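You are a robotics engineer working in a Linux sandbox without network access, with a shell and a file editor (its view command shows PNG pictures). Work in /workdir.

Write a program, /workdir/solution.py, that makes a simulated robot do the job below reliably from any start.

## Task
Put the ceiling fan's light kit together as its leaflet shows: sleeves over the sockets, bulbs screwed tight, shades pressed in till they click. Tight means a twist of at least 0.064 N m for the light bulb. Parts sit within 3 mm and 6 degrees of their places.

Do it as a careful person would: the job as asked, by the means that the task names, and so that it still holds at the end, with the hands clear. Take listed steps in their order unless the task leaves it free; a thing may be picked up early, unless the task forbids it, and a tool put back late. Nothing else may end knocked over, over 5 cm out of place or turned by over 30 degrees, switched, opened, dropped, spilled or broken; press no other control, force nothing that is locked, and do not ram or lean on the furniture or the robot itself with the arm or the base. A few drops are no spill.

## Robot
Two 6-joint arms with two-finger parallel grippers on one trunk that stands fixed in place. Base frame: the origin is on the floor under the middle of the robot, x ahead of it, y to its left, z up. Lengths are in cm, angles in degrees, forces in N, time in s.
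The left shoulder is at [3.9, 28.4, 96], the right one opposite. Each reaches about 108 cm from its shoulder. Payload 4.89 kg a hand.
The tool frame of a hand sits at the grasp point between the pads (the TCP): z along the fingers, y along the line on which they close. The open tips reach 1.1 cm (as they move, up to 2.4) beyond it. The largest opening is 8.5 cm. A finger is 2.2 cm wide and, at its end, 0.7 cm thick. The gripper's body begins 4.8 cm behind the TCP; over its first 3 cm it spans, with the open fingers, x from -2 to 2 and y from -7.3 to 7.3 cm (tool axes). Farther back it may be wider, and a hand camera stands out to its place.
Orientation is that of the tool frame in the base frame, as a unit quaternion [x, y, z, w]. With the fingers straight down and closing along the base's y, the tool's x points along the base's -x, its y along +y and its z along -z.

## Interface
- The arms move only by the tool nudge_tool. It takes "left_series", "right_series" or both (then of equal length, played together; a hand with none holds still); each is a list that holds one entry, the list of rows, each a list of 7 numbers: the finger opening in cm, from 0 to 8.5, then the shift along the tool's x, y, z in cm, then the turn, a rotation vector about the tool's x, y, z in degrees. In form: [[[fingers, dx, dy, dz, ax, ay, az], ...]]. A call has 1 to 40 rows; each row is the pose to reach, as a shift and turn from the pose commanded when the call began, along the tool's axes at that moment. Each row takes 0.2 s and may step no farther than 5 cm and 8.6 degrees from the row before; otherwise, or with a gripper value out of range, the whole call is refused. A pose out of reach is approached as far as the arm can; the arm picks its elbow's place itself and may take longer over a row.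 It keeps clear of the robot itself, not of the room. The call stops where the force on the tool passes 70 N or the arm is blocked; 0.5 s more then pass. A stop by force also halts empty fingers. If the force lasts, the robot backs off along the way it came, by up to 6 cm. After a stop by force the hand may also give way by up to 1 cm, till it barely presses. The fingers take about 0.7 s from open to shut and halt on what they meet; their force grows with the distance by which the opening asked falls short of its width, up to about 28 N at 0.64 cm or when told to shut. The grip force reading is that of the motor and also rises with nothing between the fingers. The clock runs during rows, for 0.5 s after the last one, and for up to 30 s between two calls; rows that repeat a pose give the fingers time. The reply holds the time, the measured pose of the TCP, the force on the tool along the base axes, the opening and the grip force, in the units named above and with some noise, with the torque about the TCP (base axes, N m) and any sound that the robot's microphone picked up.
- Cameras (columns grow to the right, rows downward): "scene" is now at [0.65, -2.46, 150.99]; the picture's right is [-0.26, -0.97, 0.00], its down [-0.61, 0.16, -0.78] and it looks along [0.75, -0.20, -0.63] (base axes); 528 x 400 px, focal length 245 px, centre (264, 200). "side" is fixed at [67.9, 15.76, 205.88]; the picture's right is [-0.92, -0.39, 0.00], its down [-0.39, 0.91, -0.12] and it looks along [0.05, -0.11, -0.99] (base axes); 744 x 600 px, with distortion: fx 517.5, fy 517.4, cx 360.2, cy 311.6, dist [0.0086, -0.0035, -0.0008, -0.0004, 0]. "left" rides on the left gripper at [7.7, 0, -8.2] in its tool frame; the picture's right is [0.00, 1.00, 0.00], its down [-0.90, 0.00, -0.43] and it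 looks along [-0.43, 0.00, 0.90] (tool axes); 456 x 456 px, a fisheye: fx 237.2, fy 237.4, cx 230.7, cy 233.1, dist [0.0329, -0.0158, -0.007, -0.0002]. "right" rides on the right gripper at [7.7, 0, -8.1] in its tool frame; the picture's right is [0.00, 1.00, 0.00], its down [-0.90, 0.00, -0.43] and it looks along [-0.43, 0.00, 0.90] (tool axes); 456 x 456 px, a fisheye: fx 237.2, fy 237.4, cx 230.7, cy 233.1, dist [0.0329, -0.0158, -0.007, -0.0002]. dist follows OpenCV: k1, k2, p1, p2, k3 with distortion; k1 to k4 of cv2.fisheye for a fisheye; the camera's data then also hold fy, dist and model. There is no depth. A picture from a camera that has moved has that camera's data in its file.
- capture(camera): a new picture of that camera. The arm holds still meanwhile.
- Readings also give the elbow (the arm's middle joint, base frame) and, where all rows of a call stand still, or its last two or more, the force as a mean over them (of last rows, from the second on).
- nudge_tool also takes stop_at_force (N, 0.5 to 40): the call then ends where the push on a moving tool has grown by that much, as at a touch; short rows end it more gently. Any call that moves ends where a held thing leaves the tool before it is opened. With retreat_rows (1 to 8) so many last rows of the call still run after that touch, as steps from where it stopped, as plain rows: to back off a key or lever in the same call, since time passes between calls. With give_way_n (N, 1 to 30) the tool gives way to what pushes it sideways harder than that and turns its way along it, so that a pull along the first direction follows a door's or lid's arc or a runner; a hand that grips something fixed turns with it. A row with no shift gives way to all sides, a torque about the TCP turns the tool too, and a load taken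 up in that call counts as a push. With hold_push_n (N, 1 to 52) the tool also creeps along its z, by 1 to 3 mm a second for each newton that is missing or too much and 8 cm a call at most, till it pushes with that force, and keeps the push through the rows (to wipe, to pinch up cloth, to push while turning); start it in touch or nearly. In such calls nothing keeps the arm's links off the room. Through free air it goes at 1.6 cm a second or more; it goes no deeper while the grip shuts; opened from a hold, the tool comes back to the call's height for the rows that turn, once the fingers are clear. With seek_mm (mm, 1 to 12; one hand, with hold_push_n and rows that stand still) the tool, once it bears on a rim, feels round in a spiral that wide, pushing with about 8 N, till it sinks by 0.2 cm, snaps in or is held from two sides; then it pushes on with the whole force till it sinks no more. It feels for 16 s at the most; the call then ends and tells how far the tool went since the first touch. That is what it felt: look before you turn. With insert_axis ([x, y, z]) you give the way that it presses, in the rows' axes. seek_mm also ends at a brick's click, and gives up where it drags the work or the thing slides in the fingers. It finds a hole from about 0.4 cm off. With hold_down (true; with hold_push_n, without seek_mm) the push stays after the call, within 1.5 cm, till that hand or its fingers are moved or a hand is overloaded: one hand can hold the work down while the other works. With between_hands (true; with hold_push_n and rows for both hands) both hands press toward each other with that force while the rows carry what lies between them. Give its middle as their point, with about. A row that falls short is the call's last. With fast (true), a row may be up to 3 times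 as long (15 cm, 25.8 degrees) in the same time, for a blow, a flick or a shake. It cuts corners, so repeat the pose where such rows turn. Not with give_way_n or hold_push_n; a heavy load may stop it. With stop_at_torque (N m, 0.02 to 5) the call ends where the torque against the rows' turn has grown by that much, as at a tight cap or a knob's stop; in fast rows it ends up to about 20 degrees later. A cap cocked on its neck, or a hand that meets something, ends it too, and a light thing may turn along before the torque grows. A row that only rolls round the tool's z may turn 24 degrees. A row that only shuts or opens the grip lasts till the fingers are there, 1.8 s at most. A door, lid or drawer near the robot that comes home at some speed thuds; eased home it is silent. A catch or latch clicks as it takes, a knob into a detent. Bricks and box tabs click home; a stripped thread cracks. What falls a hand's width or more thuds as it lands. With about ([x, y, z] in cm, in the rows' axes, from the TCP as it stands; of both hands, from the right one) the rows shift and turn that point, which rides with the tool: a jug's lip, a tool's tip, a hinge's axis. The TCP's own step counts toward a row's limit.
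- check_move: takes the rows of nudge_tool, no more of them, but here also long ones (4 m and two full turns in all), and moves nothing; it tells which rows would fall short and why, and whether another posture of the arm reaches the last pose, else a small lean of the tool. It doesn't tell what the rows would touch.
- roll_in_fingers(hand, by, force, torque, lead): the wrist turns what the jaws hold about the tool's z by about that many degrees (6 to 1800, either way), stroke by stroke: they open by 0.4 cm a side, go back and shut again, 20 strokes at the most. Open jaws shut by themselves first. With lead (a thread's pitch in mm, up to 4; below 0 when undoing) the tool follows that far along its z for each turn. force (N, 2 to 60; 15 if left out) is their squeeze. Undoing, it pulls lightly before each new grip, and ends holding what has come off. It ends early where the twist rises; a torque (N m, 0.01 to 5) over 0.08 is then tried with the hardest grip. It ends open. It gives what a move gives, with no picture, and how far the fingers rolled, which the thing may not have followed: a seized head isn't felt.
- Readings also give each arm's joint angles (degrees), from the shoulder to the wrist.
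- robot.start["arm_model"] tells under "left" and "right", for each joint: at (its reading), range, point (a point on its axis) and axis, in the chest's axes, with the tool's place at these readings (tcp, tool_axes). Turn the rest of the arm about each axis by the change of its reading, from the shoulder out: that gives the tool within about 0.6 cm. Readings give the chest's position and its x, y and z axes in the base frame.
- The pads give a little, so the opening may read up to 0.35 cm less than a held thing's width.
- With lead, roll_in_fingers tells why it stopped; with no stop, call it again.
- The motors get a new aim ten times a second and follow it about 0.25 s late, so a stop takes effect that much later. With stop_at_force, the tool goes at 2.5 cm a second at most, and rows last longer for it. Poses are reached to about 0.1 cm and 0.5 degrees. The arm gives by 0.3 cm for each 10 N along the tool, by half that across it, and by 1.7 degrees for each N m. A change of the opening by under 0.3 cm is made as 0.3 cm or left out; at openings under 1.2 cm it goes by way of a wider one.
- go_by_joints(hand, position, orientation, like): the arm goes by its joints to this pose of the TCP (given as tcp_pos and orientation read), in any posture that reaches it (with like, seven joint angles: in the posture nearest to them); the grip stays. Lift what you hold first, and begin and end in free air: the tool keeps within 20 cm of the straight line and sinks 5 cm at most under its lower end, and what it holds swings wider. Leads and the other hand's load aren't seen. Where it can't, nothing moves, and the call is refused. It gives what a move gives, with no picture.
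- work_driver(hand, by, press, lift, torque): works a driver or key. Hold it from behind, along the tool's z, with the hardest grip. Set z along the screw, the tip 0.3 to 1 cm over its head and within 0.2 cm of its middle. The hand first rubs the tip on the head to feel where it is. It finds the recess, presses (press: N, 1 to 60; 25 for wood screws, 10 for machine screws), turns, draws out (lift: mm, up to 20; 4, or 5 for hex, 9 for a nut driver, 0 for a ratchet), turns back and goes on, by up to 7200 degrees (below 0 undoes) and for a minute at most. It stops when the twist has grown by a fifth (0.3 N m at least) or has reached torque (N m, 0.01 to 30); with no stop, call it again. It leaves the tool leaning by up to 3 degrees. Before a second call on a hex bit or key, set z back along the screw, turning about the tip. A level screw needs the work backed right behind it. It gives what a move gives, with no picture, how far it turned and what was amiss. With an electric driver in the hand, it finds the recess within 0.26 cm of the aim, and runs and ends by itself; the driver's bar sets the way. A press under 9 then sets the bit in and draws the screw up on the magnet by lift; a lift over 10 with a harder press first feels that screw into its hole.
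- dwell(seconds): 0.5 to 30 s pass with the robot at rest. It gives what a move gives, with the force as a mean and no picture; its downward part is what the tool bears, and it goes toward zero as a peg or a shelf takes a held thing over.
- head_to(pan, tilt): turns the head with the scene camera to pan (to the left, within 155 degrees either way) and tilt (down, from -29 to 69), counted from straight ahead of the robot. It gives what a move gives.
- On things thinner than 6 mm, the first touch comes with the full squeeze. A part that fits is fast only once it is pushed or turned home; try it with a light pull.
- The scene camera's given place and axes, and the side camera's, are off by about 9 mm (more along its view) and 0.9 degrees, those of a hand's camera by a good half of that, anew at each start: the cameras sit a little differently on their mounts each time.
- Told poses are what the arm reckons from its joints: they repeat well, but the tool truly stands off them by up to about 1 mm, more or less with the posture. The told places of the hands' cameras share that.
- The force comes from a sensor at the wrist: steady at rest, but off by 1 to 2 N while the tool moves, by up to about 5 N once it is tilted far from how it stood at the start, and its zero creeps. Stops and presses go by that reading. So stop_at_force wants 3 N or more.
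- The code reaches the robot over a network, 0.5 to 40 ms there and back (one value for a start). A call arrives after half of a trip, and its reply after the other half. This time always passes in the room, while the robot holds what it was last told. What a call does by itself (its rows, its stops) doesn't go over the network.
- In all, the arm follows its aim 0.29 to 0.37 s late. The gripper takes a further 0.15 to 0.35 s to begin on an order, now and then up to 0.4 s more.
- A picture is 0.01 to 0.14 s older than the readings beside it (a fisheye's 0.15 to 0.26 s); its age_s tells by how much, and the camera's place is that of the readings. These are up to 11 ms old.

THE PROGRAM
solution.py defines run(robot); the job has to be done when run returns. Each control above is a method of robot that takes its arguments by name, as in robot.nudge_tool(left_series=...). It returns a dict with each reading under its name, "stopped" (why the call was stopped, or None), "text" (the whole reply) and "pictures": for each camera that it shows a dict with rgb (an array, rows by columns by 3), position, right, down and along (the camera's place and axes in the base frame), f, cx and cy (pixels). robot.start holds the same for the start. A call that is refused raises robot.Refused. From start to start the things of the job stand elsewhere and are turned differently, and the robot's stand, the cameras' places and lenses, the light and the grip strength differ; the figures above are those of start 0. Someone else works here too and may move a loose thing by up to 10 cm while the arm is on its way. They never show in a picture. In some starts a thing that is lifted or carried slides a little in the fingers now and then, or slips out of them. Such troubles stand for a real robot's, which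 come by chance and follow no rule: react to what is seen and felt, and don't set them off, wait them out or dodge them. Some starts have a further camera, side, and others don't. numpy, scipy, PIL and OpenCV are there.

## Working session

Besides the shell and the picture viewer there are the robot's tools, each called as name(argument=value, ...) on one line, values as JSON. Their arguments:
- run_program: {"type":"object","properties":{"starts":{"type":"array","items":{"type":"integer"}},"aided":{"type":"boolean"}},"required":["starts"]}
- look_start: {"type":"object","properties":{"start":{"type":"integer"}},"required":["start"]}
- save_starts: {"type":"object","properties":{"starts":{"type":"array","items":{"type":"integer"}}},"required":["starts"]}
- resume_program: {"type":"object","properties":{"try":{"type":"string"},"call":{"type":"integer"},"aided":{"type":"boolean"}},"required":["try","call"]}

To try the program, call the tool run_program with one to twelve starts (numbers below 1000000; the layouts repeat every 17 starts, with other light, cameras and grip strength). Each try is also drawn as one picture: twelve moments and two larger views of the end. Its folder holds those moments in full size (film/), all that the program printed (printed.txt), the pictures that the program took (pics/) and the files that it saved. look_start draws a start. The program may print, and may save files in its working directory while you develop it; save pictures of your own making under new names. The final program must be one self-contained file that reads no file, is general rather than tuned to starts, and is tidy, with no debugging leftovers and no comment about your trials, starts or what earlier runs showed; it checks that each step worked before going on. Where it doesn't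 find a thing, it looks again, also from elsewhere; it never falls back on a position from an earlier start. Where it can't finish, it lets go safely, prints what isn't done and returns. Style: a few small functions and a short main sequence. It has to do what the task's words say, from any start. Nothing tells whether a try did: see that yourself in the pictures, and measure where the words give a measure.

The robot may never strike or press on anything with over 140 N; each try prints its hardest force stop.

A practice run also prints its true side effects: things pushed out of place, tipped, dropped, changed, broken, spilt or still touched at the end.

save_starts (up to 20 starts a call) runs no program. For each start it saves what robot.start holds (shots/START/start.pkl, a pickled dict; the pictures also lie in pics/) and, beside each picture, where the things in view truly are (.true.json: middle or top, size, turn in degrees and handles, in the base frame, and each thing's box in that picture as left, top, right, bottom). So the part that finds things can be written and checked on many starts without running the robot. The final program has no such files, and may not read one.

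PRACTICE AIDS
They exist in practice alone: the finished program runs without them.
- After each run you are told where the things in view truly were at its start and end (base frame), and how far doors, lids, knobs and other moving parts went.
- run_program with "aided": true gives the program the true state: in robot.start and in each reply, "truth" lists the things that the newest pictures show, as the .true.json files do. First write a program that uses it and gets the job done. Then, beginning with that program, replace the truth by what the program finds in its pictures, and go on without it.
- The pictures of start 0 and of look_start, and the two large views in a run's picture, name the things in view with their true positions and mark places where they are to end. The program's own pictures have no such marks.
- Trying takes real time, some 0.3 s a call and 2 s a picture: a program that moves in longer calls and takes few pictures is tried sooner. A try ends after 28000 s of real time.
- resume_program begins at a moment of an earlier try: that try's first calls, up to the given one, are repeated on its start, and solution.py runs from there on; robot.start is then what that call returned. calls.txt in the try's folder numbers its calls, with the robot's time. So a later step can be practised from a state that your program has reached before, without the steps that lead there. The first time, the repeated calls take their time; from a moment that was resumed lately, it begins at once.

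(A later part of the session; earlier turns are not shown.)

```bash
cd /workdir; cat src/c_see.py src/d_scene.py
```

```text
# ---------------------------------------------------------------- pictures

ROUND = np.exp(2j * np.pi * np.arange(32) / 32)


def outline(to_eye, radius, above, below):
    """Points round the visible outline of an upright egg (or a level circle), counted from its middle."""
    ray = unit(to_eye)[..., None, :]
    across = unit(np.cross(ray, [0.001, 0, 1]))
    normal = ROUND.real[:, None] * across + ROUND.imag[:, None] * np.cross(ray, across)
    normal = normal + ray * radius / np.linalg.norm(to_eye, axis=-1)[..., None, None]
    half = np.where(UP > 0, np.where(normal > 0, above, below), radius)
    return half * unit(half * normal)


class View:
    """A picture from a hand's camera. `mount` is the shift and turn by which the camera is off its told place."""

    def __init__(self, picture, hand):
        self.picture, self.mount = picture, hand.mount
        self.told_axes = np.array([picture['right'], picture['down'], picture['along']]).T
        red, green, blue = cv2.split(np.log(cv2.GaussianBlur(picture['rgb'].astype(np.float32), (0, 0), 0.6) + 12))
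        self.tones = {'green': green, 'white': 1.5 * blue - 0.5 * red, 'pale': 2.2 * blue - 1.7 * red}
        self.clear = cv2.circle(np.zeros_like(red), (int(picture['cx']), int(picture['cy'])), 262, 1, -1)
        for *centre, radius in hand_shape(hand.width):
            if centre[0] < 5:
                ball = hand.pos + hand.R.apply(centre)
                rim = self.pixels(ball + outline(self.eye - ball, radius, radius, radius))
                cv2.fillConvexPoly(self.clear, rim.round().astype(np.int32), 0)

    @property
    def eye(self):
        return self.picture['position'] + self.told_axes @ self.mount[:3]

    def pixels(self, points):
        lens, kind = self.picture, points.dtype
        axes = self.told_axes @ Rot.from_rotvec(self.mount[3:]).as_matrix()
        x, y, z = axes.T.astype(kind) @ (points.reshape(-1, 3) - self.eye.astype(kind)).T
        off = np.hypot(x, y) + 1e-9
        angle = np.arctan2(off, z)
        scale = angle / off * np.polyval(np.r_[lens['dist'][3::-1], 1].astype(kind), np.minimum(angle, 1.3) ** 2)
        uv = np.stack([lens['cx'] + lens['f'] * scale * x, lens['cy'] + lens['fy'] * scale * y], -1)
        return uv.reshape(points.shape[:-1] + (2,))

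    def contrast(self, tone, probes, steps):
        """How much brighter the first probe of each step is than the second; 0 where the gripper hides them."""
        uv = self.pixels(np.asarray(probes, np.float32)).astype(np.float32)
        values = [cv2.remap(self.tones[tone], place, None, cv2.INTER_LINEAR) for place in uv]
        clear = np.minimum(*[cv2.remap(self.clear, uv[k], None, cv2.INTER_LINEAR) for k in (0, -1)])
        return np.array([np.tanh(2.5 * (values[a] - values[b])) for a, b in steps]), clear


class Look:
    """What a part shows of itself: a bright ring round a dark bore, or the edge of a bright disc or egg."""

    def __init__(self, tone, radius, above=0, below=0, bore=None):
        self.tone, self.shape, self.bore = tone, (radius, above, below), bore
        offsets = [bore - radius, 0, 0.3] if bore else [-0.3, -0.07, 0.07, 0.3]
        self.scales = 1 + np.array(offsets) / radius

    def rim(self, to_eye):
        return outline(to_eye, *self.shape)

    def match(self, view, centres, leans=None):
        """Score (1 at best) and visible share for each of the centres."""
        rim = self.rim(view.eye - centres)
        if leans is not None:
            rim = rim + np.cross(leans[:, None], rim)
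        probes = [centres[:, None] + scale * rim for scale in self.scales]
        steps, clear = view.contrast(self.tone, probes, [(1, 0), (1, 2)] if self.bore else [(0, 3), (1, 2)])
        score = (steps.min(0) + steps.mean(0)) / 2
        return (score * clear).mean(-1), clear.mean(-1)


class SideLook(Look):
    """The edge of a round part that lies on its side, from its profile (place along the axis, radius)."""

    def __init__(self, profile, heading, slope):
        super().__init__('white', 1.5)
        self.profile, self.axis = np.vstack([profile, profile * [1, -1]]), tool(heading, 90 + slope).apply(UP)[..., None, :]

    def rim(self, to_eye):
        return self.profile[:, :1] * self.axis + self.profile[:, 1:] * unit(np.cross(self.axis, to_eye[:, None]))


LOOKS = {'socket': Look('green', 0.76, bore=0.46), 'sleeve': Look('green', 1.08, bore=0.78),
         'bulb': Look('pale', 1.69, 3.7, 2.6), 'shade': Look('white', 5.17)}


def grid(*spans, n):
    return np.stack(np.meshgrid(*[np.linspace(-span, span, n) for span in spans], indexing='ij'), -1).reshape(-1, len(spans))


def climb(score, start, spans, n=13, rounds=4):
    """Search ever finer grids round start for the highest score."""
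    for k in range(rounds):
        tries = start + grid(*spans, n=n) * min(1, 4 / n) ** k
        scores = score(tries)
        start = tries[scores.argmax()]
    return start, scores.max()


def level(places, height):
    return np.c_[places, np.full(len(places), height)]


def settle(views, look, centre, span):
    """The best fit near a centre at its height, and its score where it is visible."""
    place, total = climb(lambda tries: sum(look.match(view, level(tries, centre[2]))[0] for view in views),
                         centre[:2], (span, span), n=max(13, int(span / 0.07)))
    seen = sum(look.match(view, level([place], centre[2]))[1][0] for view in views)
    return place, total / max(seen, 0.7)


def calibrate(views, rings):
    """Fit the camera's mount and the places of the rings to where the pictures show them."""
    mount = views[0].mount
    for span in (2.0, 0.8, 0.4):
        marks = []
        for view, (k, ring) in product(views, enumerate(rings)):
            place, score = settle([view], LOOKS['socket'], ring, span)
            if score > 0.3:
                marks.append((view, k, view.pixels(np.r_[place, ring[2]])))

        def misses(values):
            mount[:] = values[:6]
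            errors = [view.pixels(values[6:].reshape(3, 3)[k]) - pixel for view, k, pixel in marks]
            return np.r_[np.ravel(errors), 0.3 * mount / np.repeat([0.5, 0.01], 3)]

        fit = least_squares(misses, np.r_[mount, rings.ravel()], loss='soft_l1', f_scale=0.3, x_scale='jac')
        mount[:], rings = fit.x[:6], fit.x[6:].reshape(3, 3)
    trace('calibrated', len(marks), np.sqrt(np.mean(fit.fun ** 2)), mount[:3], np.degrees(mount[3:]), rings)
    if len(marks) < 18 or np.median(abs(fit.fun)) > 0.5:
        raise Setback('the pictures of the fitter do not agree')
    return rings


def search(views, look, height, middle, spans, most=8):
    """The best separate fits (place, score) in a wide area, over all views."""
    axes = [np.arange(-span, span, 0.25) + mid for mid, span in zip(middle, spans)]
    places = np.stack(np.meshgrid(*axes, indexing='ij'), -1)
    total, seen = np.zeros((2,) + places.shape[:2])
    for view in views:
        near = np.linalg.norm(places - view.eye[:2], axis=-1) < 1.6 * (view.eye[2] - height)
        for part in np.array_split(np.flatnonzero(near), near.sum() // 4000 + 1):
            if len(part):
                score, share = look.match(view, level(places.reshape(-1, 2)[part], height))
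                total.flat[part] += score
                seen.flat[part] += share
    scores = total / (seen + 0.5)
    peaks = scores == maximum_filter(scores, int(8 * look.shape[0]) + 3)
    order = np.argsort(-scores[peaks])[:most]
    return list(zip(places[peaks][order], scores[peaks][order]))


BULB_GLASS = np.array([(-3.05, 0.6), (-1.4, 1.36), (-0.7, 1.63), (0, 1.71), (0.8, 1.62), (1.6, 1.41), (2.4, 1.14),
                       (3.0, 0.84), (3.48, 0.56), (3.73, 0.32)])
BULB_BASE = (-3.9, 0.46)
SLEEVE_WALL = np.array([(-1.95, 0.3), (-1.85, 0.8), (-1.5, 1.2), (-0.5, 1.2), (0.5, 1.2), (1.5, 1.2), (1.85, 0.8), (1.95, 0.3)])


def bulb_slide(view, middle, R):
    """Shift and lean of a held bulb, from the edges of glass and base (height, radius) against whatever is behind."""
    normals = unit(outline(view.eye - middle, 1.7, 1.7, 1.7))
    knots = (np.c_[normals[:, 2], np.hypot(*normals[:, :2].T)] @ BULB_GLASS.T).argmax(1)
    profile = np.vstack([BULB_GLASS[knots], np.tile(BULB_BASE, (sum(knots == 0), 1))])
    normals = np.vstack([normals, normals[knots == 0]])
    rim = profile[:, :1] * UP + profile[:, 1:] * unit(normals * (1 - UP))

    def match(poses):
        places = middle + rim + R.apply(level(poses[:, :2], 0))[:, None] + np.cross(level(poses[:, 2:], 0)[:, None], rim)
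        probes = [places + offset * normals for offset in (-0.18, -0.06, 0.06, 0.18)]
        edges = np.abs([view.contrast(tone, probes, [(0, 3), (1, 2)])[0] for tone in ('green', 'pale')])
        return edges.max(0).mean((0, 2)) - (poses[:, 2:] ** 2).sum(1)

    lean = np.r_[climb(match, np.zeros(4), (0.6, 0.25, 0.22, 0.22), n=11, rounds=3)[0][2:], 0]
    return 0 * UP, lean * (np.degrees(np.linalg.norm(lean)) > 2.5)


def shade_slide(view, rim, R):
    """Shift and lean of a held shade, which can slide along the pads and pivot between them. Small ones count as a sag."""
    def placed(poses):
        leans = R.apply(level(poses[:, 2:], 0))
        return R.apply(np.insert(poses[:, :2], 1, 0, axis=1)) + np.cross(leans, R.apply([0, 3.9, 1.2])), leans

    def match(poses):
        shifts, leans = placed(poses)
        return LOOKS['shade'].match(view, rim + shifts, leans)[0] - poses ** 2 @ [0.06, 0.04, 2, 2]

    pose, score = climb(match, np.array([0, 0.3, 0, 0]), (0.8, 0.9, 0.17, 0.2), rounds=3)
    (shift,), (lean,) = placed(pose[None] * (score > 0.2))
    foot, lean = shift + np.cross(lean, -8.6 * UP), lean * (1 - UP)
    trace('shade slide', pose, score, foot)
    marked = np.hypot(*foot[:2]) > 0.5 or np.degrees(np.linalg.norm(lean)) > 3
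    return (shift, lean) if marked else (shift * UP, 0 * UP)


BOARD_WIDTH, BOARD_HEIGHT, BOARD_LEAN, FOOT_DEPTH = 42, 30.4, np.radians(30), 19.3


def leaflet_match(views, top, poses):
    """How well the white edges of the leaflet's board and foot fit each pose (x, y of the right corner, heading)."""
    back = np.stack([np.cos(poses[:, 2]), np.sin(poses[:, 2]), 0 * poses[:, 2]], -1)[:, None]
    left, rise = np.cross(UP, back), np.sin(BOARD_LEAN) * back + np.cos(BOARD_LEAN) * UP
    corner, t = level(poses[:, :2], top)[:, None], np.linspace(0.04, 0.96, 10)[:, None]
    edges = [(corner + t * 25 * left, rise), (corner + t * BOARD_HEIGHT * rise, left), (corner + t * FOOT_DEPTH * back, left)]
    probes = [np.concatenate([edge + offset * inward for edge, inward in edges], 1) for offset in (0.8, 0.25, -0.25, -0.8)]
    steps, clear = map(np.array, zip(*[view.contrast('white', probes, [(0, 3), (1, 2)]) for view in views]))
    return (steps.mean(1) * clear).sum((0, 2)) / (clear.sum((0, 2)) + 15)


def find_leaflet(views, top):
    poses = np.stack(np.meshgrid(np.arange(55, 105, 1.0), np.arange(-10, 45, 1.0), np.radians(np.arange(-24, 25, 4))), -1).reshape(-1, 3)
    rough = poses[np.concatenate([leaflet_match(views, top, part) for part in np.array_split(poses, 8)]).argmax()]
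    return climb(lambda tries: leaflet_match(views, top, tries), rough, (1.2, 1.2, 0.07), n=9, rounds=3)


# ---------------------------------------------------------------- the scene

ORDER = ('sleeve', 'bulb', 'shade')
RING, HOLDER, SOCKET_CIRCLE = 7.55, 2.2, 8.2
LOOSE_HEIGHTS = {'sleeve': 3.5, 'bulb': 4.9, 'shade': 8.62}
STAGE_LOOKS = [(LOOKS['socket'], RING), (Look('white', 1.08, bore=0.5), 7.45), (LOOKS['bulb'], 10.4), (LOOKS['shade'], 12.65)]
FALLEN = {'sleeve': (SLEEVE_WALL, 1.3, 0), 'bulb': (BULB_GLASS, 1.7, 17)}     # profile, radius and slope when lying
LOOSE_SHAPES = {'sleeve': [(1.2, 3.5)], 'bulb': [(1.75, 6.5), (1.1, 8.0), (0.5, 8.7)], 'shade': [(5.1, 8.8)]}
STAGE_SHAPES = [[(3, 5.1), (0.9, 7.6)], [(3, 5.1), (1.2, 7.6)], [(3, 5.1), (1.75, 12), (1.1, 13.5), (0.5, 14.2)],
                [(5.1, 12.9), (0.5, 14.2)]]
WORK_AREA = (85, -18), (28, 54)
SURVEY_HEIGHT = 117
SURVEY = [(78, -44, 0, 0), (78, -20, 0, 0), (70, 4, 0, 0), (88, 0, 30, 30), (90, -20, 0, 25), (90, -44, 0, 25)]
ROUND_THE_FITTER = [(-120, 0, 0), (0, 33, 90), (-50, 25, 0), (0, 5, 0), (0, 35, 0), (60, 25, 0), (120, 0, 0)]


def triangle(choices, arms):
    """Of the candidates (place, score) for each socket, the best three that lie like `arms` round their middle."""
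    found = []
    for trio in product(*choices):
        places = np.array([place for place, _ in trio])
        spokes = (places - places.mean(0)) @ [1, 1j]
        factor = np.vdot(arms, spokes) / np.vdot(arms, arms)
        if abs(spokes - factor * arms).max() < 0.5 and abs(abs(factor) - 1) < 0.12 and abs(np.angle(factor)) < 1.1:
            found.append((sum(score for _, score in trio), abs(factor), places))
    return max(found, key=lambda fit: fit[0], default=(0, 1, None))


def first_rings(views):
    """The sockets' brass rings. The size of their triangle in a picture tells how far below the camera they are."""
    arms = SOCKET_CIRCLE * np.exp(2j * np.pi * np.arange(3) / 3)
    for depth in (31, 38, 25):
        height = SURVEY_HEIGHT + 7 - depth
        fits = [(*triangle([search([view], LOOKS['socket'], height, *WORK_AREA)] * 3, arms), view.eye) for view in views]
        score, size, places, eye = max(fits, key=lambda fit: fit[0])
        if score > 0.8:
            return eye + (level(places, height) - eye) / size
    raise Setback('the fitter is not to be seen')


class Scene:
    """What the right hand's camera has found: dresser top, sockets and their stages, loose parts and leaflet."""

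    def __init__(self, hand):
        self.hand, self.stages, self.turned, self.surveys = hand, [0, 0, 0], [0, 0, 0], 0

    def explore(self):
        """The first look: find the fitter, calibrate the camera on it and find the loose things."""
        self.hand.mount[:] = 0
        hand, views = self.hand, self.sweep()
        rings = first_rings(views)
        for angles in ROUND_THE_FITTER:
            R = tool(*angles)
            hand.go(within_reach(hand, rings.mean(0) - R.apply([4.3, 0, 11.4]), R), R)
            views.append(hand.look())
        rings = calibrate(views, rings)
        self.top = rings[:, 2].mean() - RING
        self.sockets = rings[np.argsort(-np.linalg.norm(rings - hand.base, axis=1)), :2]
        self.find_loose(views[:len(SURVEY)])
        self.holes = list(self.loose['bulb'])

    def at(self, place, height):
        return np.r_[place[:2], self.top + height]

    def sweep(self):
        """Pictures from a row of places over the dresser; each sweep looks from a little elsewhere."""
        hand, views, aside = self.hand, [], 7 * np.sin(2.4 * self.surveys)
        self.surveys += 1
        hand.go(within_reach(hand, np.r_[hand.pos[:2], SURVEY_HEIGHT], hand.R))
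        for x, y, azimuth, tilt in SURVEY:
            R = tool(azimuth - aside, tilt)
            hand.go(within_reach(hand, np.array([x, y + aside, SURVEY_HEIGHT]), R), R)
            views.append(hand.look())
        return views

    def survey(self, socket, stage):
        """Find everything anew, and whether the socket has reached the stage."""
        views, hub = self.sweep(), self.sockets.mean(0)
        self.stages[socket] = stage - 1
        fits = {s: search(views, STAGE_LOOKS[s][0], self.top + STAGE_LOOKS[s][1], hub, (21, 21)) for s in {stage, *self.stages}}
        choices = [fits[s] + fits[stage] * (k == socket) for k, s in enumerate(self.stages)]
        score, _, places = triangle(choices, (self.sockets - hub) @ [1, 1j])
        trace('survey', score, places)
        if score < 0.5:
            raise Setback('the fitter is not to be seen')
        self.sockets = places
        look, height = STAGE_LOOKS[stage]
        score = max(settle(views, look, self.at(places[socket], height + rise), 0.6)[1] for rise in (0, 0.4, 0.8, 1.2))
        trace('stage', stage, score)
        if score > 0.3:
            self.stages[socket] = stage
        self.find_loose(views)

    def find_loose(self, views):
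        self.loose, self.views = {}, views
        for kind, least in (('shade', 0.35), ('bulb', 0.33), ('sleeve', 0.16)):
            left = sum(stage <= ORDER.index(kind) for stage in self.stages)
            taken = np.array([*self.sockets, *self.loose.get('shade', [])])
            fits = search(views, LOOKS[kind], self.top + LOOSE_HEIGHTS[kind], *WORK_AREA) if left else []
            trace(kind, fits)
            places = [place for place, score in fits if score > least and np.linalg.norm(taken - place, axis=1).min() > 4]
            self.loose[kind] = [settle(views, LOOKS[kind], self.at(place, LOOSE_HEIGHTS[kind]), 0.3)[0] for place in places[:left]]
        self.leaflet, score = find_leaflet(views, self.top)
        trace('leaflet', self.leaflet, score)

    def find_fallen(self, kind):
        """Middle, heading (from foot to top) and slope of a part that lies on the dresser or the holder, or None."""
        (profile, radius, slope), fits = FALLEN[kind], []
        for heading, height in product(range(0, 360, 15), self.top + radius + np.array([0, HOLDER])):
            (place, score), = search(self.views, SideLook(profile, heading, slope), height, *WORK_AREA, most=1)
            fits.append((score, height, np.r_[place, heading, slope]))
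        _, height, rough = max(fits, key=lambda fit: fit[0])

        def match(poses):
            look = SideLook(profile, *poses[:, 2:].T)
            scores, seen = np.sum([look.match(view, level(poses[:, :2], height)) for view in self.views], 0)
            return scores / (seen + 0.5) - 2e-4 * (poses[:, 3] - slope) ** 2

        pose, score = climb(match, rough, (0.6, 0.6, 12, 15), n=9)
        trace('fallen', height, pose, score)
        return (np.r_[pose[:2], height], *pose[2:]) if score > 0.46 else None

    def refind(self, view, kind, place, span=1.5, least=0.4):
        """The exact place of a loose part, or None if it is not there."""
        found, score = settle([view], LOOKS[kind], self.at(place, LOOSE_HEIGHTS[kind]), span)
        trace('refind', kind, place, found - place, score)
        return found if score > least else None

    def follow_fitter(self, view, socket, rise=0, least=0.45):
        """Find the socket, or its last part at `rise` over its seat. The fitter slides a little when it is worked on."""
        hub = self.sockets.mean(0)
        arms = (self.sockets - hub) @ [1, 1j]
        looks, heights = zip(*[STAGE_LOOKS[stage] for stage in self.stages])
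        heights = self.top + np.array(heights) + rise * np.eye(3)[socket]

        def places(poses):
            turned = arms[:, None] * np.exp(1j * poses[:, 2] / SOCKET_CIRCLE)
            return hub + poses[:, :2] + np.stack([turned.real, turned.imag], -1)

        def match(poses):
            scores = [look.match(view, level(tries, height))[0] for look, tries, height in zip(looks, places(poses), heights)]
            scores = np.maximum(scores, 0.25 * (np.arange(3) != socket)[:, None])
            return scores.sum(0) - 0.03 * (poses ** 2).sum(1)

        pose, _ = climb(match, np.zeros(3), (1.6, 1.6, 1.6), n=23)
        found = places(pose[None])[:, 0]
        found[socket], score = settle([view], looks[socket], np.r_[found[socket], heights[socket]], 0.15)
        trace('fitter', self.stages, socket, pose, found[socket] - places(pose[None])[socket, 0], score)
        if score < least:
            raise Setback('the socket does not look as it should')
        self.sockets = found

    def distance(self, points, own):
        """From points to the dresser, the leaflet and all parts but the one at `own`."""
        posts = [(place, LOOSE_SHAPES[kind]) for kind in ORDER for place in self.loose[kind]]
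        posts += [(place, STAGE_SHAPES[stage]) for place, stage in zip(self.sockets, self.stages)]
        posts += [(self.sockets.mean(0), [(3.3, 5.7), (1, 7.6)])] + [(hole, [(3.2, HOLDER)]) for hole in self.holes]
        high = points[..., 2] - self.top
        least = np.where(points[..., 0] > WORK_AREA[0][0] - WORK_AREA[1][0], high, np.inf)
        for place, steps in posts:
            if np.linalg.norm(place - own[:2]) > 1:
                away = np.linalg.norm(points[..., :2] - place, axis=-1)
                for radius, height in steps:
                    least = np.minimum(least, np.hypot(np.maximum(away - radius, 0), np.maximum(high - height, 0)))
        local = (points - self.at(self.leaflet, 0)) @ Rot.from_euler('ZY', [self.leaflet[2], BOARD_LEAN]).as_matrix()
        board = np.clip(local, [-0.2, 0, 0], [0.2, BOARD_WIDTH, BOARD_HEIGHT])
        return np.minimum(least, np.linalg.norm(local - board, axis=-1))
```

```bash
cd /workdir; cat src/e_job.py
```

```text
# ---------------------------------------------------------------- choosing how to hold things

class Grip(NamedTuple):
    foot: float             # height of the loose part's foot
    height: float           # the point this far over the foot is held ...
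    offset: tuple           # ... here in the tool frame
    roll: float
    tilts: range
    opening: float
    squeeze: float
    widths: tuple           # what the fingers read while they hold it
    carry: float            # height of the TCP on the way
    entry: float            # height of the foot just before it meets the socket
    seat: float             # height of the foot once it is in
    engaged: float          # below this height it can't be anywhere but in (0: only a pull tells)


GRIPS = {
    'sleeve': Grip(0.0, 2.8, (0, 0, 1.3), 0, range(10, 51, 5), 4.0, 1.7, (2.05, 2.6), 16, 8.8, 3.95, 6.6),
    'bulb': Grip(0.8, 4.1, (0, 0, 0.8), 0, range(0, 41, 5), 5.0, 2.6, (2.9, 3.7), 21, 8.8, 6.9, 0),
    'shade': Grip(0.0, 8.5, (0, 3.82, 2.48), 90, range(33, 34), 3.0, 0.0, (0.25, 1.3), 25, 7.0, 4.15, 4.65),
}
FINGERTIP_GRIPS = dict(GRIPS, sleeve=GRIPS['sleeve']._replace(offset=(0, 0, 1.9)))
SIDE_GRIPS = {'sleeve': GRIPS['sleeve']._replace(height=1.75, offset=(0, 0, 1.7), tilts=range(35, 71, 5), carry=28),
              'bulb': GRIPS['bulb']._replace(offset=(0, 0, 1.3), tilts=range(25, 71, 5), carry=28)}
AZIMUTHS = np.arange(-80, 111, 2.5)


def rooms(hand, scene, grip, place, foot, tilt):
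    return room(hand, scene, scene.at(place, foot + grip.height), tool(AZIMUTHS, tilt, grip.roll), grip.offset, grip.opening)


def widest(good):
    """The middle and the width of the widest run of good azimuths."""
    runs = [run[1:] for run in np.split(np.r_[0, AZIMUTHS], np.flatnonzero(~good) + 1)]
    run = max(runs, key=len)
    return (run.mean(), np.ptp(run)) if len(run) else (0, 0)


def roomiest(scores):
    return widest(scores > scores.max() - 0.05)[0]


def best_tilt(tilts, score):
    """The best score and its tilt; of equally good ones the most upright."""
    return max(((score(tilt), tilt) for tilt in tilts), key=lambda pair: pair[0] - 0.004 * pair[1])


def stroke_range(hand, scene, socket, tilt):
    """The azimuth where a stroke on the bulb begins, and how far it may go."""
    scores = np.minimum(*[rooms(hand, scene, GRIPS['bulb'], scene.sockets[socket], foot, tilt) for foot in (6.3, 7.5)])
    middle, width = widest(scores > 0.7)
    sweep = min(width, 120)
    return (middle + sweep / 2, sweep) if sweep else (roomiest(scores), 0)


def choose(hand, scene, kind, socket):
    """The nearest loose part that can be taken and put on with one tilt: (room, tilt, place)."""
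    grip, plans = GRIPS[kind], []
    at_socket = {tilt: rooms(hand, scene, grip, scene.sockets[socket], grip.seat, tilt).max() for tilt in grip.tilts}
    if kind == 'bulb':
        at_socket = {tilt: min(at_socket[tilt], stroke_range(hand, scene, socket, tilt)[1] / 40) for tilt in grip.tilts}
    for place in sorted(scene.loose[kind], key=lambda place: np.linalg.norm(place - hand.base[:2])):
        score = lambda tilt: min(rooms(hand, scene, grip, place, grip.foot, tilt).max(), at_socket[tilt])
        plans.append((*best_tilt(grip.tilts, score), place))
    if not plans:
        raise Setback(f'no loose {kind} is to be seen')
    return max(plans, key=lambda plan: min(plan[0], 0.8))


# ---------------------------------------------------------------- taking and setting down

class Load(NamedTuple):
    kind: str
    grip: Grip
    place: np.ndarray               # where it can be set down ...
    R: Rot                          # ... and with what orientation
    fix: Rot = Rot.identity()       # the turn in the tool frame that makes up for a lean in the fingers


def hover(hand, scene, pos, R, height):
    """Rise to the height over the dresser, then go over pos."""
    if hand.pos[2] < scene.top + height - 0.5:
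        hand.go(within_reach(hand, scene.at(hand.pos, height), hand.R))
    hand.go(within_reach(hand, scene.at(pos, height), R), R)


def tcp_for(scene, grip, place, foot, R):
    return scene.at(place, foot + grip.height) - R.apply(grip.offset)


def let_go(hand, opening):
    hand.load = None
    hand.grip(opening)
    hand.shift(-4 * hand.R.apply(UP), rows=3, rest=2)


def grasp(hand, pos, R, load):
    hand.go(pos, R, step=0.5, stop_at_force=5)
    hand.load, hand.sounds = load, []
    hand.grip(load.grip.squeeze)
    hand.go(pos + 3 * UP, R, step=1)


def take(hand, scene, kind, grip, place, R):
    """Take a loose part. It is looked at from above and once more just before the fingers go round it."""
    hand.gap, known = grip.opening, place
    for _ in range(2):
        hover(hand, scene, tcp_for(scene, grip, place, 0, R), R, grip.carry)
        found = scene.refind(hand.look(), kind, place)
        if found is None:
            raise Setback(f'the {kind} is not where it was')
        place = found if hand is scene.hand else place
        pos = tcp_for(scene, grip, place, grip.foot, R)
        hand.go(pos + (-4 * R.apply(UP) if kind == 'shade' else 3 * UP), R, step=1.5)
        if hand is not scene.hand or scene.refind(hand.look(), kind, place, 0.3, 0.3) is not None:
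            break
    grasp(hand, pos, R, Load(kind, grip, place, R))
    scene.loose[kind] = [other for other in scene.loose[kind] if other is not known]


def foot_height(hand, scene):
    grip = hand.load.grip
    return (hand.pos + hand.R.apply(grip.offset))[2] - grip.height - scene.top


def pushing_down(hand):
    return dict(hold_push_n=4, insert_axis=hand.R.inv().apply(-UP).tolist())


def lower(hand, scene, seat, seek):
    """Lower the load till it bears, and feel for the hole if that is above its seat. Returns the foot's height."""
    way = foot_height(hand, scene) - seat + 0.8
    hand.shift(-way * UP, rows=min(int(way / 0.2) + 1, 39), stop_at_force=3)
    if seek and foot_height(hand, scene) > seat + 0.25:
        hand.shift(seek_mm=seek, **pushing_down(hand))
    trace('lowered', foot_height(hand, scene), seat, hand.reply['stopped'])
    return foot_height(hand, scene)


def set_down(hand, scene, place):
    """Stand the load on the dresser (a bulb: in its holder)."""
    kind, grip, R = hand.load.kind, hand.load.grip, hand.load.R * hand.load.fix
    pos = tcp_for(scene, grip, place, grip.foot + 2.5, R)
    hover(hand, scene, pos, R, grip.carry)
    hand.shift(pos - hand.pos, rows=30, stop_at_force=6)
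    lower(hand, scene, grip.foot, seek=6 * (kind == 'bulb'))
    let_go(hand, grip.opening)
    scene.loose[kind].append(place)


def park(hand):
    hand.go(np.array([45, hand.base[1], SURVEY_HEIGHT + 2]), tool(0, 0))


def back_off(hand, scene):
    """Put back what the hand holds and draw it clear of the parts and the leaflet."""
    if hand.load:
        set_down(hand, scene, hand.load.place)
    elif hand.pos[2] < scene.top + 15:
        let_go(hand, min(hand.width + 1.5, 8.5))
    hover(hand, scene, hand.pos - [0, 12, 0] * np.array(hand.pos[1] > scene.leaflet[1] - 15), hand.R, max(16, hand.pos[2] - scene.top))
    hover(hand, scene, hand.pos, hand.R, SURVEY_HEIGHT - scene.top)


def withdraw(hand, scene):
    back_off(hand, scene)
    park(hand)


def hand_over(left, right, scene, kind, place):
    """The left hand sets a part that the right one can't reach on a free spot where it can."""
    grip, others = FINGERTIP_GRIPS[kind], [*scene.sockets, *sum(scene.loose.values(), [])]
    best, tilt = best_tilt(np.arange(min(grip.tilts), max(grip.tilts) + 1, 2.5), lambda t: rooms(left, scene, grip, place, 0, t).max())
    R = tool([roomiest(rooms(left, scene, grip, place, 0, tilt))], tilt, grip.roll)
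    scene.loose[kind] = [other for other in scene.loose[kind] if other is not place]

    def worth(spot):
        free = scene.distance(scene.at(spot, 4)[None], np.zeros(2))[0] - LOOSE_SHAPES[kind][0][0] - 1.5
        takes = max(rooms(right, scene, GRIPS[kind], spot, 0, t).max() for t in GRIPS[kind].tilts[::2])
        return min(free, takes, room(left, scene, scene.at(spot, grip.height), R, grip.offset, grip.opening)[0])

    spot = max((place + t * (other - place) for t in (0.15, 0.25, 0.35, 0.5) for other in others), key=worth)
    trace('hand over', best, tilt, spot, worth(spot))
    scene.loose[kind].append(place)
    withdraw(right, scene)
    try:
        for height in (SURVEY_HEIGHT - scene.top, grip.carry):
            hover(left, scene, tcp_for(scene, grip, spot, 0, R[0]), R[0], height)
        take(left, scene, kind, grip, place, R[0])
        set_down(left, scene, spot)
    finally:
        withdraw(left, scene)
    hover(right, scene, scene.sockets.mean(0), right.R, SURVEY_HEIGHT - scene.top)


def stand_up(hand, scene, kind, middle, heading, slope):
    """Take a fallen part by its sides, swing it upright and set it down, a bulb in its holder."""
    grip, plans = SIDE_GRIPS[kind], []
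    scene.loose[kind] = [place for place in scene.loose[kind] if np.linalg.norm(place - middle[:2]) > 2]
    spots = scene.holes if kind == 'bulb' else WORK_AREA[0] + grid(8, 20, n=5) + (-8, 8)
    spots = [spot for spot in spots if scene.distance(scene.at(spot, 5), np.zeros(2)) > 2.7]
    for tilt, side, spot in product(grip.tilts, (1, -1), spots):
        scores = rooms(hand, scene, grip, spot, grip.foot, side * tilt)
        load = Load(kind, grip, spot, tool(roomiest(scores), side * tilt))
        for top, rise in [(heading, slope)] + [(heading + 180, -slope)] * (kind == 'sleeve'):
            R = tool([top + 90 - 90 * side], side * (tilt + rise - 90))
            plans.append((min(scores.max(), room(hand, scene, middle, R, grip.offset, grip.opening)[0]), R[0], load))
    best, R, load = max(plans, key=lambda plan: plan[0], default=(-1, None, None))
    if best < 0:
        raise Setback(f'the fallen {kind} is out of reach')
    trace('stand up', best, R.as_euler('ZYZ', degrees=True), load.place, load.R.as_euler('ZYZ', degrees=True))
    pos, hand.gap = middle - R.apply(grip.offset), grip.opening
    for height in (grip.carry, 15):
        hover(hand, scene, pos, R, height)
    grasp(hand, pos, R, load)
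    back_off(hand, scene)
    scene.find_loose(scene.sweep())


# ---------------------------------------------------------------- putting parts on

PITCH, BULB_HOME, FREE_TURNS, TIGHT = 0.25, 6.17, 900, 0.17


def allow_for_slide(hand, view):
    """See how a bulb or shade sits in the fingers now. A sleeve is short enough to be felt in."""
    kind, grip = hand.load.kind, GRIPS[hand.load.kind]
    if kind != 'sleeve':
        held = hand.pos + hand.R.apply(grip.offset)
        shift, lean = bulb_slide(view, held, hand.R) if kind == 'bulb' else shade_slide(view, held + 0.12 * UP, hand.R)
        trace('slide', shift, np.degrees(lean))
        hand.load = hand.load._replace(grip=grip._replace(offset=grip.offset + hand.R.inv().apply(shift)),
                                       fix=Rot.from_rotvec(hand.R.inv().apply(-lean)))


def line_up(hand, scene, socket, R):
    """Look at socket and load from above, then bring the load upright to just over the socket."""
    grip = GRIPS[hand.load.kind]
    hover(hand, scene, tcp_for(scene, grip, scene.sockets[socket], 0, R), R, grip.carry)
    view = hand.look()
    scene.follow_fitter(view, socket, least=0.22)
    allow_for_slide(hand, view)
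    R = R * hand.load.fix
    pos = tcp_for(scene, hand.load.grip, scene.sockets[socket], grip.entry, R)
    hover(hand, scene, pos, R, grip.carry)
    hand.go(pos, R, step=0.5, stop_at_force=6)


def stroke(hand, sweep, step, **options):
    """Turn the bulb in, following its thread. Returns why it stopped, if it did."""
    return hand.shift(-PITCH * sweep / 360 * UP, -sweep, int(sweep / step) + 1, about=list(GRIPS['bulb'].offset), **options)


def caught(hand, free_force):
    """Try the load with a light pull. If the socket doesn't hold it, this draws it out."""
    for _ in range(12):
        hand.shift(0.1 * UP, rest=2)
        if (free_force - hand.force)[2] > 3:
            return True
    return False


def put_on(hand, scene, socket, tilt):
    """Bring the load over the socket, lower it in and let go."""
    kind, grip = hand.load.kind, hand.load.grip
    start, sweep = stroke_range(hand, scene, socket, tilt)
    azimuth = start if kind == 'bulb' else roomiest(rooms(hand, scene, grip, scene.sockets[socket], grip.seat, tilt))
    for seek in (4, 3, 5, 3, 8):
        line_up(hand, scene, socket, tool(azimuth, tilt, grip.roll))
        free_force = hand.force
        foot = lower(hand, scene, grip.seat, seek)
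        if kind == 'bulb' and foot > grip.seat - 0.5:
            stroke(hand, sweep, 8, **pushing_down(hand))
        if grip.seat - 0.5 < foot < grip.engaged or caught(hand, free_force):
            let_go(hand, grip.opening)
            scene.stages[socket] += 1
            scene.turned[socket] = sweep
            return
    raise Setback(f'the {kind} does not go in')


def look_at_socket(hand, scene, socket, R, rise=0):
    """Check from above that the last part is on the socket. Returns its place."""
    hover(hand, scene, tcp_for(scene, GRIPS['bulb'], scene.sockets[socket], 0, R), R, GRIPS['bulb'].carry)
    scene.follow_fitter(hand.look(), socket, rise)
    return scene.sockets[socket]


def creep(hand, slack):
    """Turn on in small steps while the bulb resists. Returns whether the twist says tight."""
    twists = []
    while len(twists) < 4 or len(twists) < 45 and max(twists[-4:]) > 0.045:
        hand.shift(turn=-0.6, about=list(GRIPS['bulb'].offset))
        twists.append(slack - hand.twist)
        if twists[-1] > TIGHT:
            return True
    return False


def screw_bulb(hand, scene, socket):
    """Stroke by stroke. The bulb counts as tight when a fresh grip meets the full twist again."""
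    grip = GRIPS['bulb']
    _, tilt = best_tilt(grip.tilts, lambda t: min(stroke_range(hand, scene, socket, t)[1], 100) / 60)
    start, sweep = stroke_range(hand, scene, socket, tilt)
    R, hand.gap, tight = tool(start, tilt), grip.opening, False
    foot = grip.seat - PITCH * min(scene.turned[socket], FREE_TURNS) / 360
    place = look_at_socket(hand, scene, socket, R, rise=foot - BULB_HOME)
    trace('screw', tilt, start, sweep)
    hand.go(tcp_for(scene, grip, place, foot + 3, R), R, step=2)
    hand.go(tcp_for(scene, grip, place, foot, R), R, step=0.5, stop_at_force=6)
    for _ in range(int(1200 / sweep) + 15 if sweep > 10 else 0):
        hand.grip(grip.squeeze)
        if not grip.widths[0] < hand.width < grip.widths[1]:
            raise Setback('the bulb is not between the fingers')
        slack = hand.twist
        if tight and creep(hand, slack):
            trace('TIGHT', scene.turned[socket], slack - hand.twist)
            print(f'bulb {socket + 1}: tight with {slack - hand.twist:.2f} N m')
            return let_go(hand, grip.opening)
        done = (R * hand.R.inv()).as_rotvec(degrees=True)[2]
        way, free = max(sweep - done, 2), scene.turned[socket] + sweep < FREE_TURNS
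        met = stroke(hand, way, 8, stop_at_torque=TIGHT) if free else stroke(hand, min(way, 75), 2, stop_at_torque=0.08)
        tight = met and creep(hand, slack)
        done = (R * hand.R.inv()).as_rotvec(degrees=True)[2]
        scene.turned[socket] += done
        hand.grip(grip.opening)
        hand.shift(turn=done, rows=int(abs(done) / 8) + 1, about=list(grip.offset))
    raise Setback('the bulb does not get tight')


def clicked(hand):
    """Whether the shade has snapped in since it was taken, and not popped out again."""
    heard = [sound for sound in hand.sounds if 'snap' in sound or 'pop' in sound]
    return bool(heard) and 'snap' in heard[-1]


def press(hand):
    """Press down till the shade snaps or the push goes wrong. Returns the push along the closing line."""
    hand.shift(rest=2)
    zero, floor = hand.force, hand.pos[2] - 2.2
    hand.shift(-1.5 * UP, rows=10, stop_at_force=4)
    while True:
        push = hand.force - zero
        aside = push @ hand.R.apply([0, 1, 0])
        if clicked(hand) or push[2] > 50 or abs(aside) > 7 or hand.pos[2] < floor:
            return aside
        hand.shift(-0.25 * UP)


def click_shade(hand, scene, socket):
    """The open fingers press on both sides of the rim, a little before its middle where it is narrow enough for them."""
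    aims = {tilt: (1.1 - 1.55 * np.cos(np.radians(tilt)), 0, 1.1 + 1.55 * np.sin(np.radians(tilt))) for tilt in (20, 25, 30, 35)}
    scores = {tilt: room(hand, scene, scene.at(scene.sockets[socket], 12.85), tool(AZIMUTHS, tilt), aims[tilt], 8.5) for tilt in aims}
    _, tilt = best_tilt(aims, lambda tilt: min(scores[tilt].max(), 0.8))
    R, trim = tool(roomiest(scores[tilt]), tilt), 0
    hover(hand, scene, hand.pos, hand.R, 21)
    hand.gap = 8.5
    for _ in range(4):
        place = look_at_socket(hand, scene, socket, R, rise=0.1)
        hand.go(scene.at(place, 13.7) - R.apply(np.add(aims[tilt], [0, -trim, 0])), R, step=1.5)
        aside = press(hand)
        trace('pressed', clicked(hand), aside, trim, tilt)
        hand.shift(2.5 * UP, rows=6)
        if clicked(hand):
            return
        trim = np.clip(trim - 0.025 * aside, -0.3, 0.3)
    raise Setback('the shade does not click')


def fetch_and_put_on(left, right, scene, kind, socket):
    if kind in FALLEN and (left.dropped or right.dropped or not scene.loose[kind]):
        fallen, left.dropped, right.dropped = scene.find_fallen(kind), False, False
        if fallen:
            stand_up(right, scene, kind, *fallen)
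    best, tilt, place = choose(right, scene, kind, socket)
    trace('chosen', kind, socket, best, tilt, place)
    if best < 0.2 and kind != 'bulb' and place[1] > 0:
        hand_over(left, right, scene, kind, place)
        best, tilt, place = choose(right, scene, kind, socket)
    grip = GRIPS[kind]
    take(right, scene, kind, grip, place, tool(roomiest(rooms(right, scene, grip, place, grip.foot, tilt)), tilt, grip.roll))
    put_on(right, scene, socket, tilt)


def install(left, right, scene, kind, socket, again):
    """Get one part on one socket and fast. After a setback, look at everything anew and go on from what is seen."""
    stage = ORDER.index(kind) + 1
    if again:
        back_off(right, scene)
        scene.survey(socket, stage)
    if scene.stages[socket] < stage:
        fetch_and_put_on(left, right, scene, kind, socket)
    if kind == 'bulb':
        screw_bulb(right, scene, socket)
    if kind == 'shade' and not clicked(right):
        click_shade(right, scene, socket)
    look_at_socket(right, scene, socket, right.R)


# ---------------------------------------------------------------- the job

def persist(name, step, tries=6):
    """Try a step till it works. It is told whether it is being tried again."""
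    for attempt in range(tries):
        try:
            step(attempt > 0)
            return True
        except Setback as why:
            print(f'{name}: {why}')
    return False


def run(robot):
    left, right = Hand(robot, 'left'), Hand(robot, 'right')
    scene, jobs = Scene(right), list(product(ORDER, range(3)))
    if persist('first look', lambda again: (park(left), scene.explore())):
        while jobs and persist(f'{jobs[0][0]} {jobs[0][1] + 1}', lambda again: install(left, right, scene, *jobs[0], again)):
            jobs.pop(0)
        persist('clearing the hand', lambda again: withdraw(right, scene))
    print('Not done: ' + ', '.join(f'{kind} {socket + 1}' for kind, socket in jobs) if jobs else 'The light kit is together.')
```

```bash
cd /workdir; cat src/z_debug.py dev/t22.py final.sh build.sh dev/dry.py; ls runs | tail -20
```

```text
# ---------------------------------------------------------------- development only
import pickle, sys, time
_LOG, _STATE = open('log.txt', 'w'), dict(n=0, call=0, t=0)
def _fmt(x):
    if isinstance(x, np.ndarray): return '[' + ' '.join(_fmt(v) for v in x) + ']'
    if isinstance(x, (list, tuple)): return '(' + ', '.join(_fmt(v) for v in x) + ')'
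    return f'{x:.2f}' if isinstance(x, (float, np.floating)) else str(x)
def trace(*a): print('>>', *[_fmt(x) for x in a], file=_LOG, flush=True)
def _callers():
    f, out = sys._getframe(2), []
    while f and f.f_code.co_name != 'run': out.append(f.f_code.co_name); f = f.f_back
    return [n for n in out[::-1] if n not in ('play', 'look', '__init__', '<listcomp>')]
_play, _look, _read = Hand.play, Hand.look, Hand.read
def _read2(self, reply):
    self.reply = reply
    return _read(self, reply)
def _play2(self, shifts, turns, **o):
    n = len(self.sounds); stopped = _play(self, shifts, turns, **o); _STATE['call'] += 1
    print(_STATE['call'], f"t{self.reply['time_s']:.0f}", self.side[0], '/'.join(_callers()[-3:]), _fmt(self.pos), 'zyz', self.R.as_euler('ZYZ', degrees=True).round().astype(int), 'F', self.force, f'tw {self.twist:.2f} w {self.width}', (stopped or '').split(':',1)[-1][:110], *self.sounds[n:], file=_LOG, flush=True)
    T = [t for t in self.reply.get('truth') or [] if t['name'].split()[-1] in ORDER and np.hypot(*(t['centre'] - self.pos)[:2]) < (6.5 if 'shade' in t['name'] else 3)]
    if T and self.pos[2] < 104: print('      ', *[f"{t['name'][-6:]} {t['centre']} {t.get('tilt')}" for t in T[-2:]], file=_LOG, flush=True)
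    return stopped
def _look2(self):
    r = self.robot.capture(camera=self.side); _STATE['call'] += 1
    name = f"{_STATE['call']:03d}_{'_'.join(_callers()[-2:])}"
    pickle.dump(dict(pic=r['pictures'][self.side], truth=r.get('truth'), p=self.pos, q=self.R.as_quat(), gap=self.width, mount=self.mount.copy()), open(name + '.pkl', 'wb'))
    print(_STATE['call'], 'picture', name, file=_LOG, flush=True)
    return View(r['pictures'][self.side], self)
Hand.play, Hand.look, Hand.read = _play2, _look2, _read2
import warnings; warnings.filterwarnings('ignore', message='Gimbal')
_line_up, _n = line_up, {}
def line_up(hand, scene, socket, R):
    """Practice only: open the fingers part of the way to the socket, once for the chosen parts."""
    kind = hand.load.kind; _n[kind] = _n.get(kind, 0) + 1
    if (kind, _n[kind]) in DROPS:
        hover(hand, scene, hand.pos, hand.R, hand.load.grip.carry)
        way = (scene.at(scene.sockets[socket], 0) - hand.pos) * (1 - UP)
        hand.shift(unit(way) * DROPS[kind, _n[kind]], rows=4)
        gap, hand.gap, hand.load = hand.gap, hand.width + 0.5, None
        hand.shift(unit(way) * 2.5, rows=5, rest=6); hand.grip(gap)
        hand.dropped = True
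        raise Setback('practice drop')
    _line_up(hand, scene, socket, R)
DROPS = {('sleeve', 1): 8, ('sleeve', 3): 2, ('bulb', 2): 5}
cd /workdir; cat src/{a_motion,b_plan,c_see,d_scene,e_job}.py | grep -vE '^\s*trace\(' > ${1:-solution.py}; python3 -m pyflakes ${1:-solution.py} 2>/dev/null; python3 -m py_compile ${1:-solution.py}
cd /workdir; cat src/{a_motion,b_plan,c_see,d_scene,e_job,z_debug}.py "$@" > solution.py; python3 -m pyflakes solution.py 2>/dev/null; python3 -m py_compile solution.py
"""kinematic dry run: perfect moves, no pictures; checks code paths, reach and clearance along all paths"""
import sys,time; sys.path.insert(0,'dev')
from plan2 import *
import plan2
globals().update(build('a_motion.py','b_plan.py','c_see.py','d_scene.py','e_job.py'))
class Robot:
    def __init__(s):
        s.start=st; s.p={k:np.array(st[k+'_tcp_pos']) for k in H}; s.R={k:Rot.from_quat(st[k+'_orientation']) for k in H}; s.worst={}; s.t=0; s.turned=0; s.w=8.5
    def nudge_tool(s,**k):
        side='left' if 'left_series' in k else 'right'; rows=np.array(k[side+'_series'][0]); assert len(rows)<=40
        d=np.diff(np.vstack([np.zeros(7),rows]),axis=0); assert np.linalg.norm(d[:,1:4],axis=1).max()<=5
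        Q=Rot.from_rotvec(np.vstack([np.zeros(3),rows[:,4:]]),degrees=True); assert np.degrees((Q[:-1].inv()*Q[1:]).magnitude()).max()<=8.6
        ab=np.array(k.get('about',[0,0,0.])); R=s.R[side]*Q[1:]; P=s.p[side]+s.R[side].apply(rows[:,1:4]+ab)-R.apply(ab); s.t+=len(rows)*.2+.5
        fn=[f.name for f in __import__('traceback').extract_stack()]; out={}; text=''; stopped=None; tw=0
        if 'lower' in fn: P=P+0.8*UP*np.linspace(0,1,len(P))[:,None]
        if 'press' in fn and 'stop_at_force' in k: text='heard: snap'; P[:,2]+=0.6
        if 'stroke' in fn: s.turned+=np.linalg.norm(rows[-1,4:]); stopped='torque' if s.turned>1050 else None
        if 'creep' in fn: tw=-0.2
        if 'take' in fn: s.turned=0
        h=s.hands[side]; sc=s.scene; spare,roll,arm=arm_shape(h,P,R.as_matrix()); b=hand_shape(rows[-1,0]); g=P[:,None]+np.einsum('nij,kj->nki',R.as_matrix(),b[:,:3])
        tag=side[0]+':'+'/'.join([f for f in fn if f not in('play','go','shift','nudge_tool','<module>','install','fetch_and_put_on','run')][-2:])
        if sc:
            pts=[*sc.sockets,*sum(sc.loose.values(),[])]; tipp=P[P[:,2].argmin()]+R[int(P[:,2].argmin())].apply([0,3.8*('shade' in s.kind and rows[-1,0]<5),1.5]); own=min(pts,key=lambda q:np.linalg.norm(q-tipp[:2]))
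            if np.linalg.norm(own-tipp[:2])>3.5: own=np.zeros(2)
            for name,v in (('spare',spare.min()),('roll',(170-abs(roll).max())/10),('arm',(sc.distance(arm,own)-ARM_RADII).min()),('hand',(sc.distance(g,own)-b[:,3]).min()),('wall',104.5-(g[...,0]+b[:,3]).max())):
                if v<0.25: s.worst[name+' '+tag]=min(s.worst.get(name+' '+tag,9),round(float(v),1))
        s.p[side],s.R[side]=P[-1],R[-1]
        w={1.7:2.3,2.6:3.4,0:0.5}.get(rows[-1,0],rows[-1,0])
        return {side+'_tcp_pos':P[-1],side+'_orientation':R[-1].as_quat(),side+'_ft_force':[0,0,-5*('caught' in fn)],side+'_wrist_torque':R[-1].apply([0,0,tw]),side+'_finger_gap':w,'text':text,'stopped':stopped}
Hand.look=lambda s:None
NS['allow_for_slide']=lambda *a:0
plan2.Scene=Scene
Scene.refind=lambda s,v,k,p,*a:p; Scene.follow_fitter=lambda *a,**o:None
_r=Hand.read
def rd(s,r): s.reply=r; return _r(s,r)
Hand.read=rd
for i in map(int,sys.argv[1:]) if sys.argv[1:] else range(17):
    rb=Robot(); left,right=Hand(rb,'left'),Hand(rb,'right'); rb.hands=dict(left=left,right=right); rb.scene=None; rb.kind=''
    log=[]; NS['trace']=lambda *a: log.append(a) if a[0] in('chosen','screw','hand over','pressed') else 0
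    park(left); sc=scene(i); sc.hand=right; sc.surveys=0; sc.turned=[0,0,0]; rb.scene=sc; t=time.time(); sc.sweep()
    R=tool(120,0); right.go(within_reach(right,sc.at(sc.sockets.mean(0),RING)-R.apply([4.3,0,11.4]),R),R)
    for kind,socket in product(ORDER,range(3)): rb.kind=kind; install(left,right,sc,kind,socket,False)
    back_off(right,sc); park(right)
    print(i,f'{rb.t:.0f}s cpu {time.time()-t:.0f}',' '.join(f'{a[3]:.1f}@{a[4]}' if a[0]=='chosen' else f'[{a[1]}:{a[2]:.0f},{a[3]:.0f}]' if a[0]=='screw' else f'p{a[4]}' if a[0]=='pressed' else str(a) for a in log),rb.worst)
037_start55
038_start55
039_start50
040_start60
040_start61
040_start62
040_start63
040_start64
040_start65
040_start66
040_start67
040_start68
040_start69
040_start70
040_start71
041_start64
042_start64
043_start63
044_start1
044_start6
```

```bash
cd /workdir; timeout 550 python3 dev/dry.py 0 1 2 6 14 16 2>&1 | tail -20; bash build.sh dev/t22.py; tail -3 solution.py
```

```text
bulb 1: tight with 0.20 N m
bulb 2: tight with 0.20 N m
bulb 3: tight with 0.20 N m
1 694s cpu 5 1.3@10 1.3@15 0.6@35 1.3@5 [10:78,120] 1.3@5 [0:75,120] 1.3@15 [0:75,120] 1.3@33 p20 1.3@33 p20 1.3@33 p20 {'hand r:take/grasp': 0.2, 'hand r:grasp/grip': 0.2}
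bulb 1: tight with 0.20 N m
bulb 2: tight with 0.20 N m
bulb 3: tight with 0.20 N m
2 692s cpu 5 1.3@10 1.3@10 1.3@20 1.3@10 [15:74,120] 1.3@0 [0:75,120] 1.3@0 [0:75,120] 1.3@33 p20 1.3@33 p20 1.3@33 p20 {}
bulb 1: tight with 0.20 N m
bulb 2: tight with 0.20 N m
bulb 3: tight with 0.20 N m
6 681s cpu 5 1.3@10 1.3@10 1.3@10 1.3@5 [5:74,120] 1.3@0 [0:75,120] 1.3@5 [0:75,120] 1.3@33 p20 1.3@33 p20 1.3@33 p20 {}
bulb 1: tight with 0.20 N m
bulb 2: tight with 0.20 N m
bulb 3: tight with 0.20 N m
14 681s cpu 6 1.3@10 1.3@10 0.8@40 1.3@5 [5:79,120] 1.3@5 [0:75,120] 1.3@20 [0:75,120] 1.3@33 p20 1.3@33 p20 1.3@33 p20 {}
bulb 1: tight with 0.20 N m
bulb 2: tight with 0.20 N m
bulb 3: tight with 0.20 N m
16 697s cpu 5 1.3@10 1.3@10 1.1@25 1.3@10 [15:72,115] 1.3@5 [10:84,120] 1.3@20 [0:75,120] 1.3@33 p20 1.3@33 p20 1.3@33 p20 {}
        raise Setback('practice drop')
    _line_up(hand, scene, socket, R)
DROPS = {('sleeve', 1): 8, ('sleeve', 3): 2, ('bulb', 2): 5}
```

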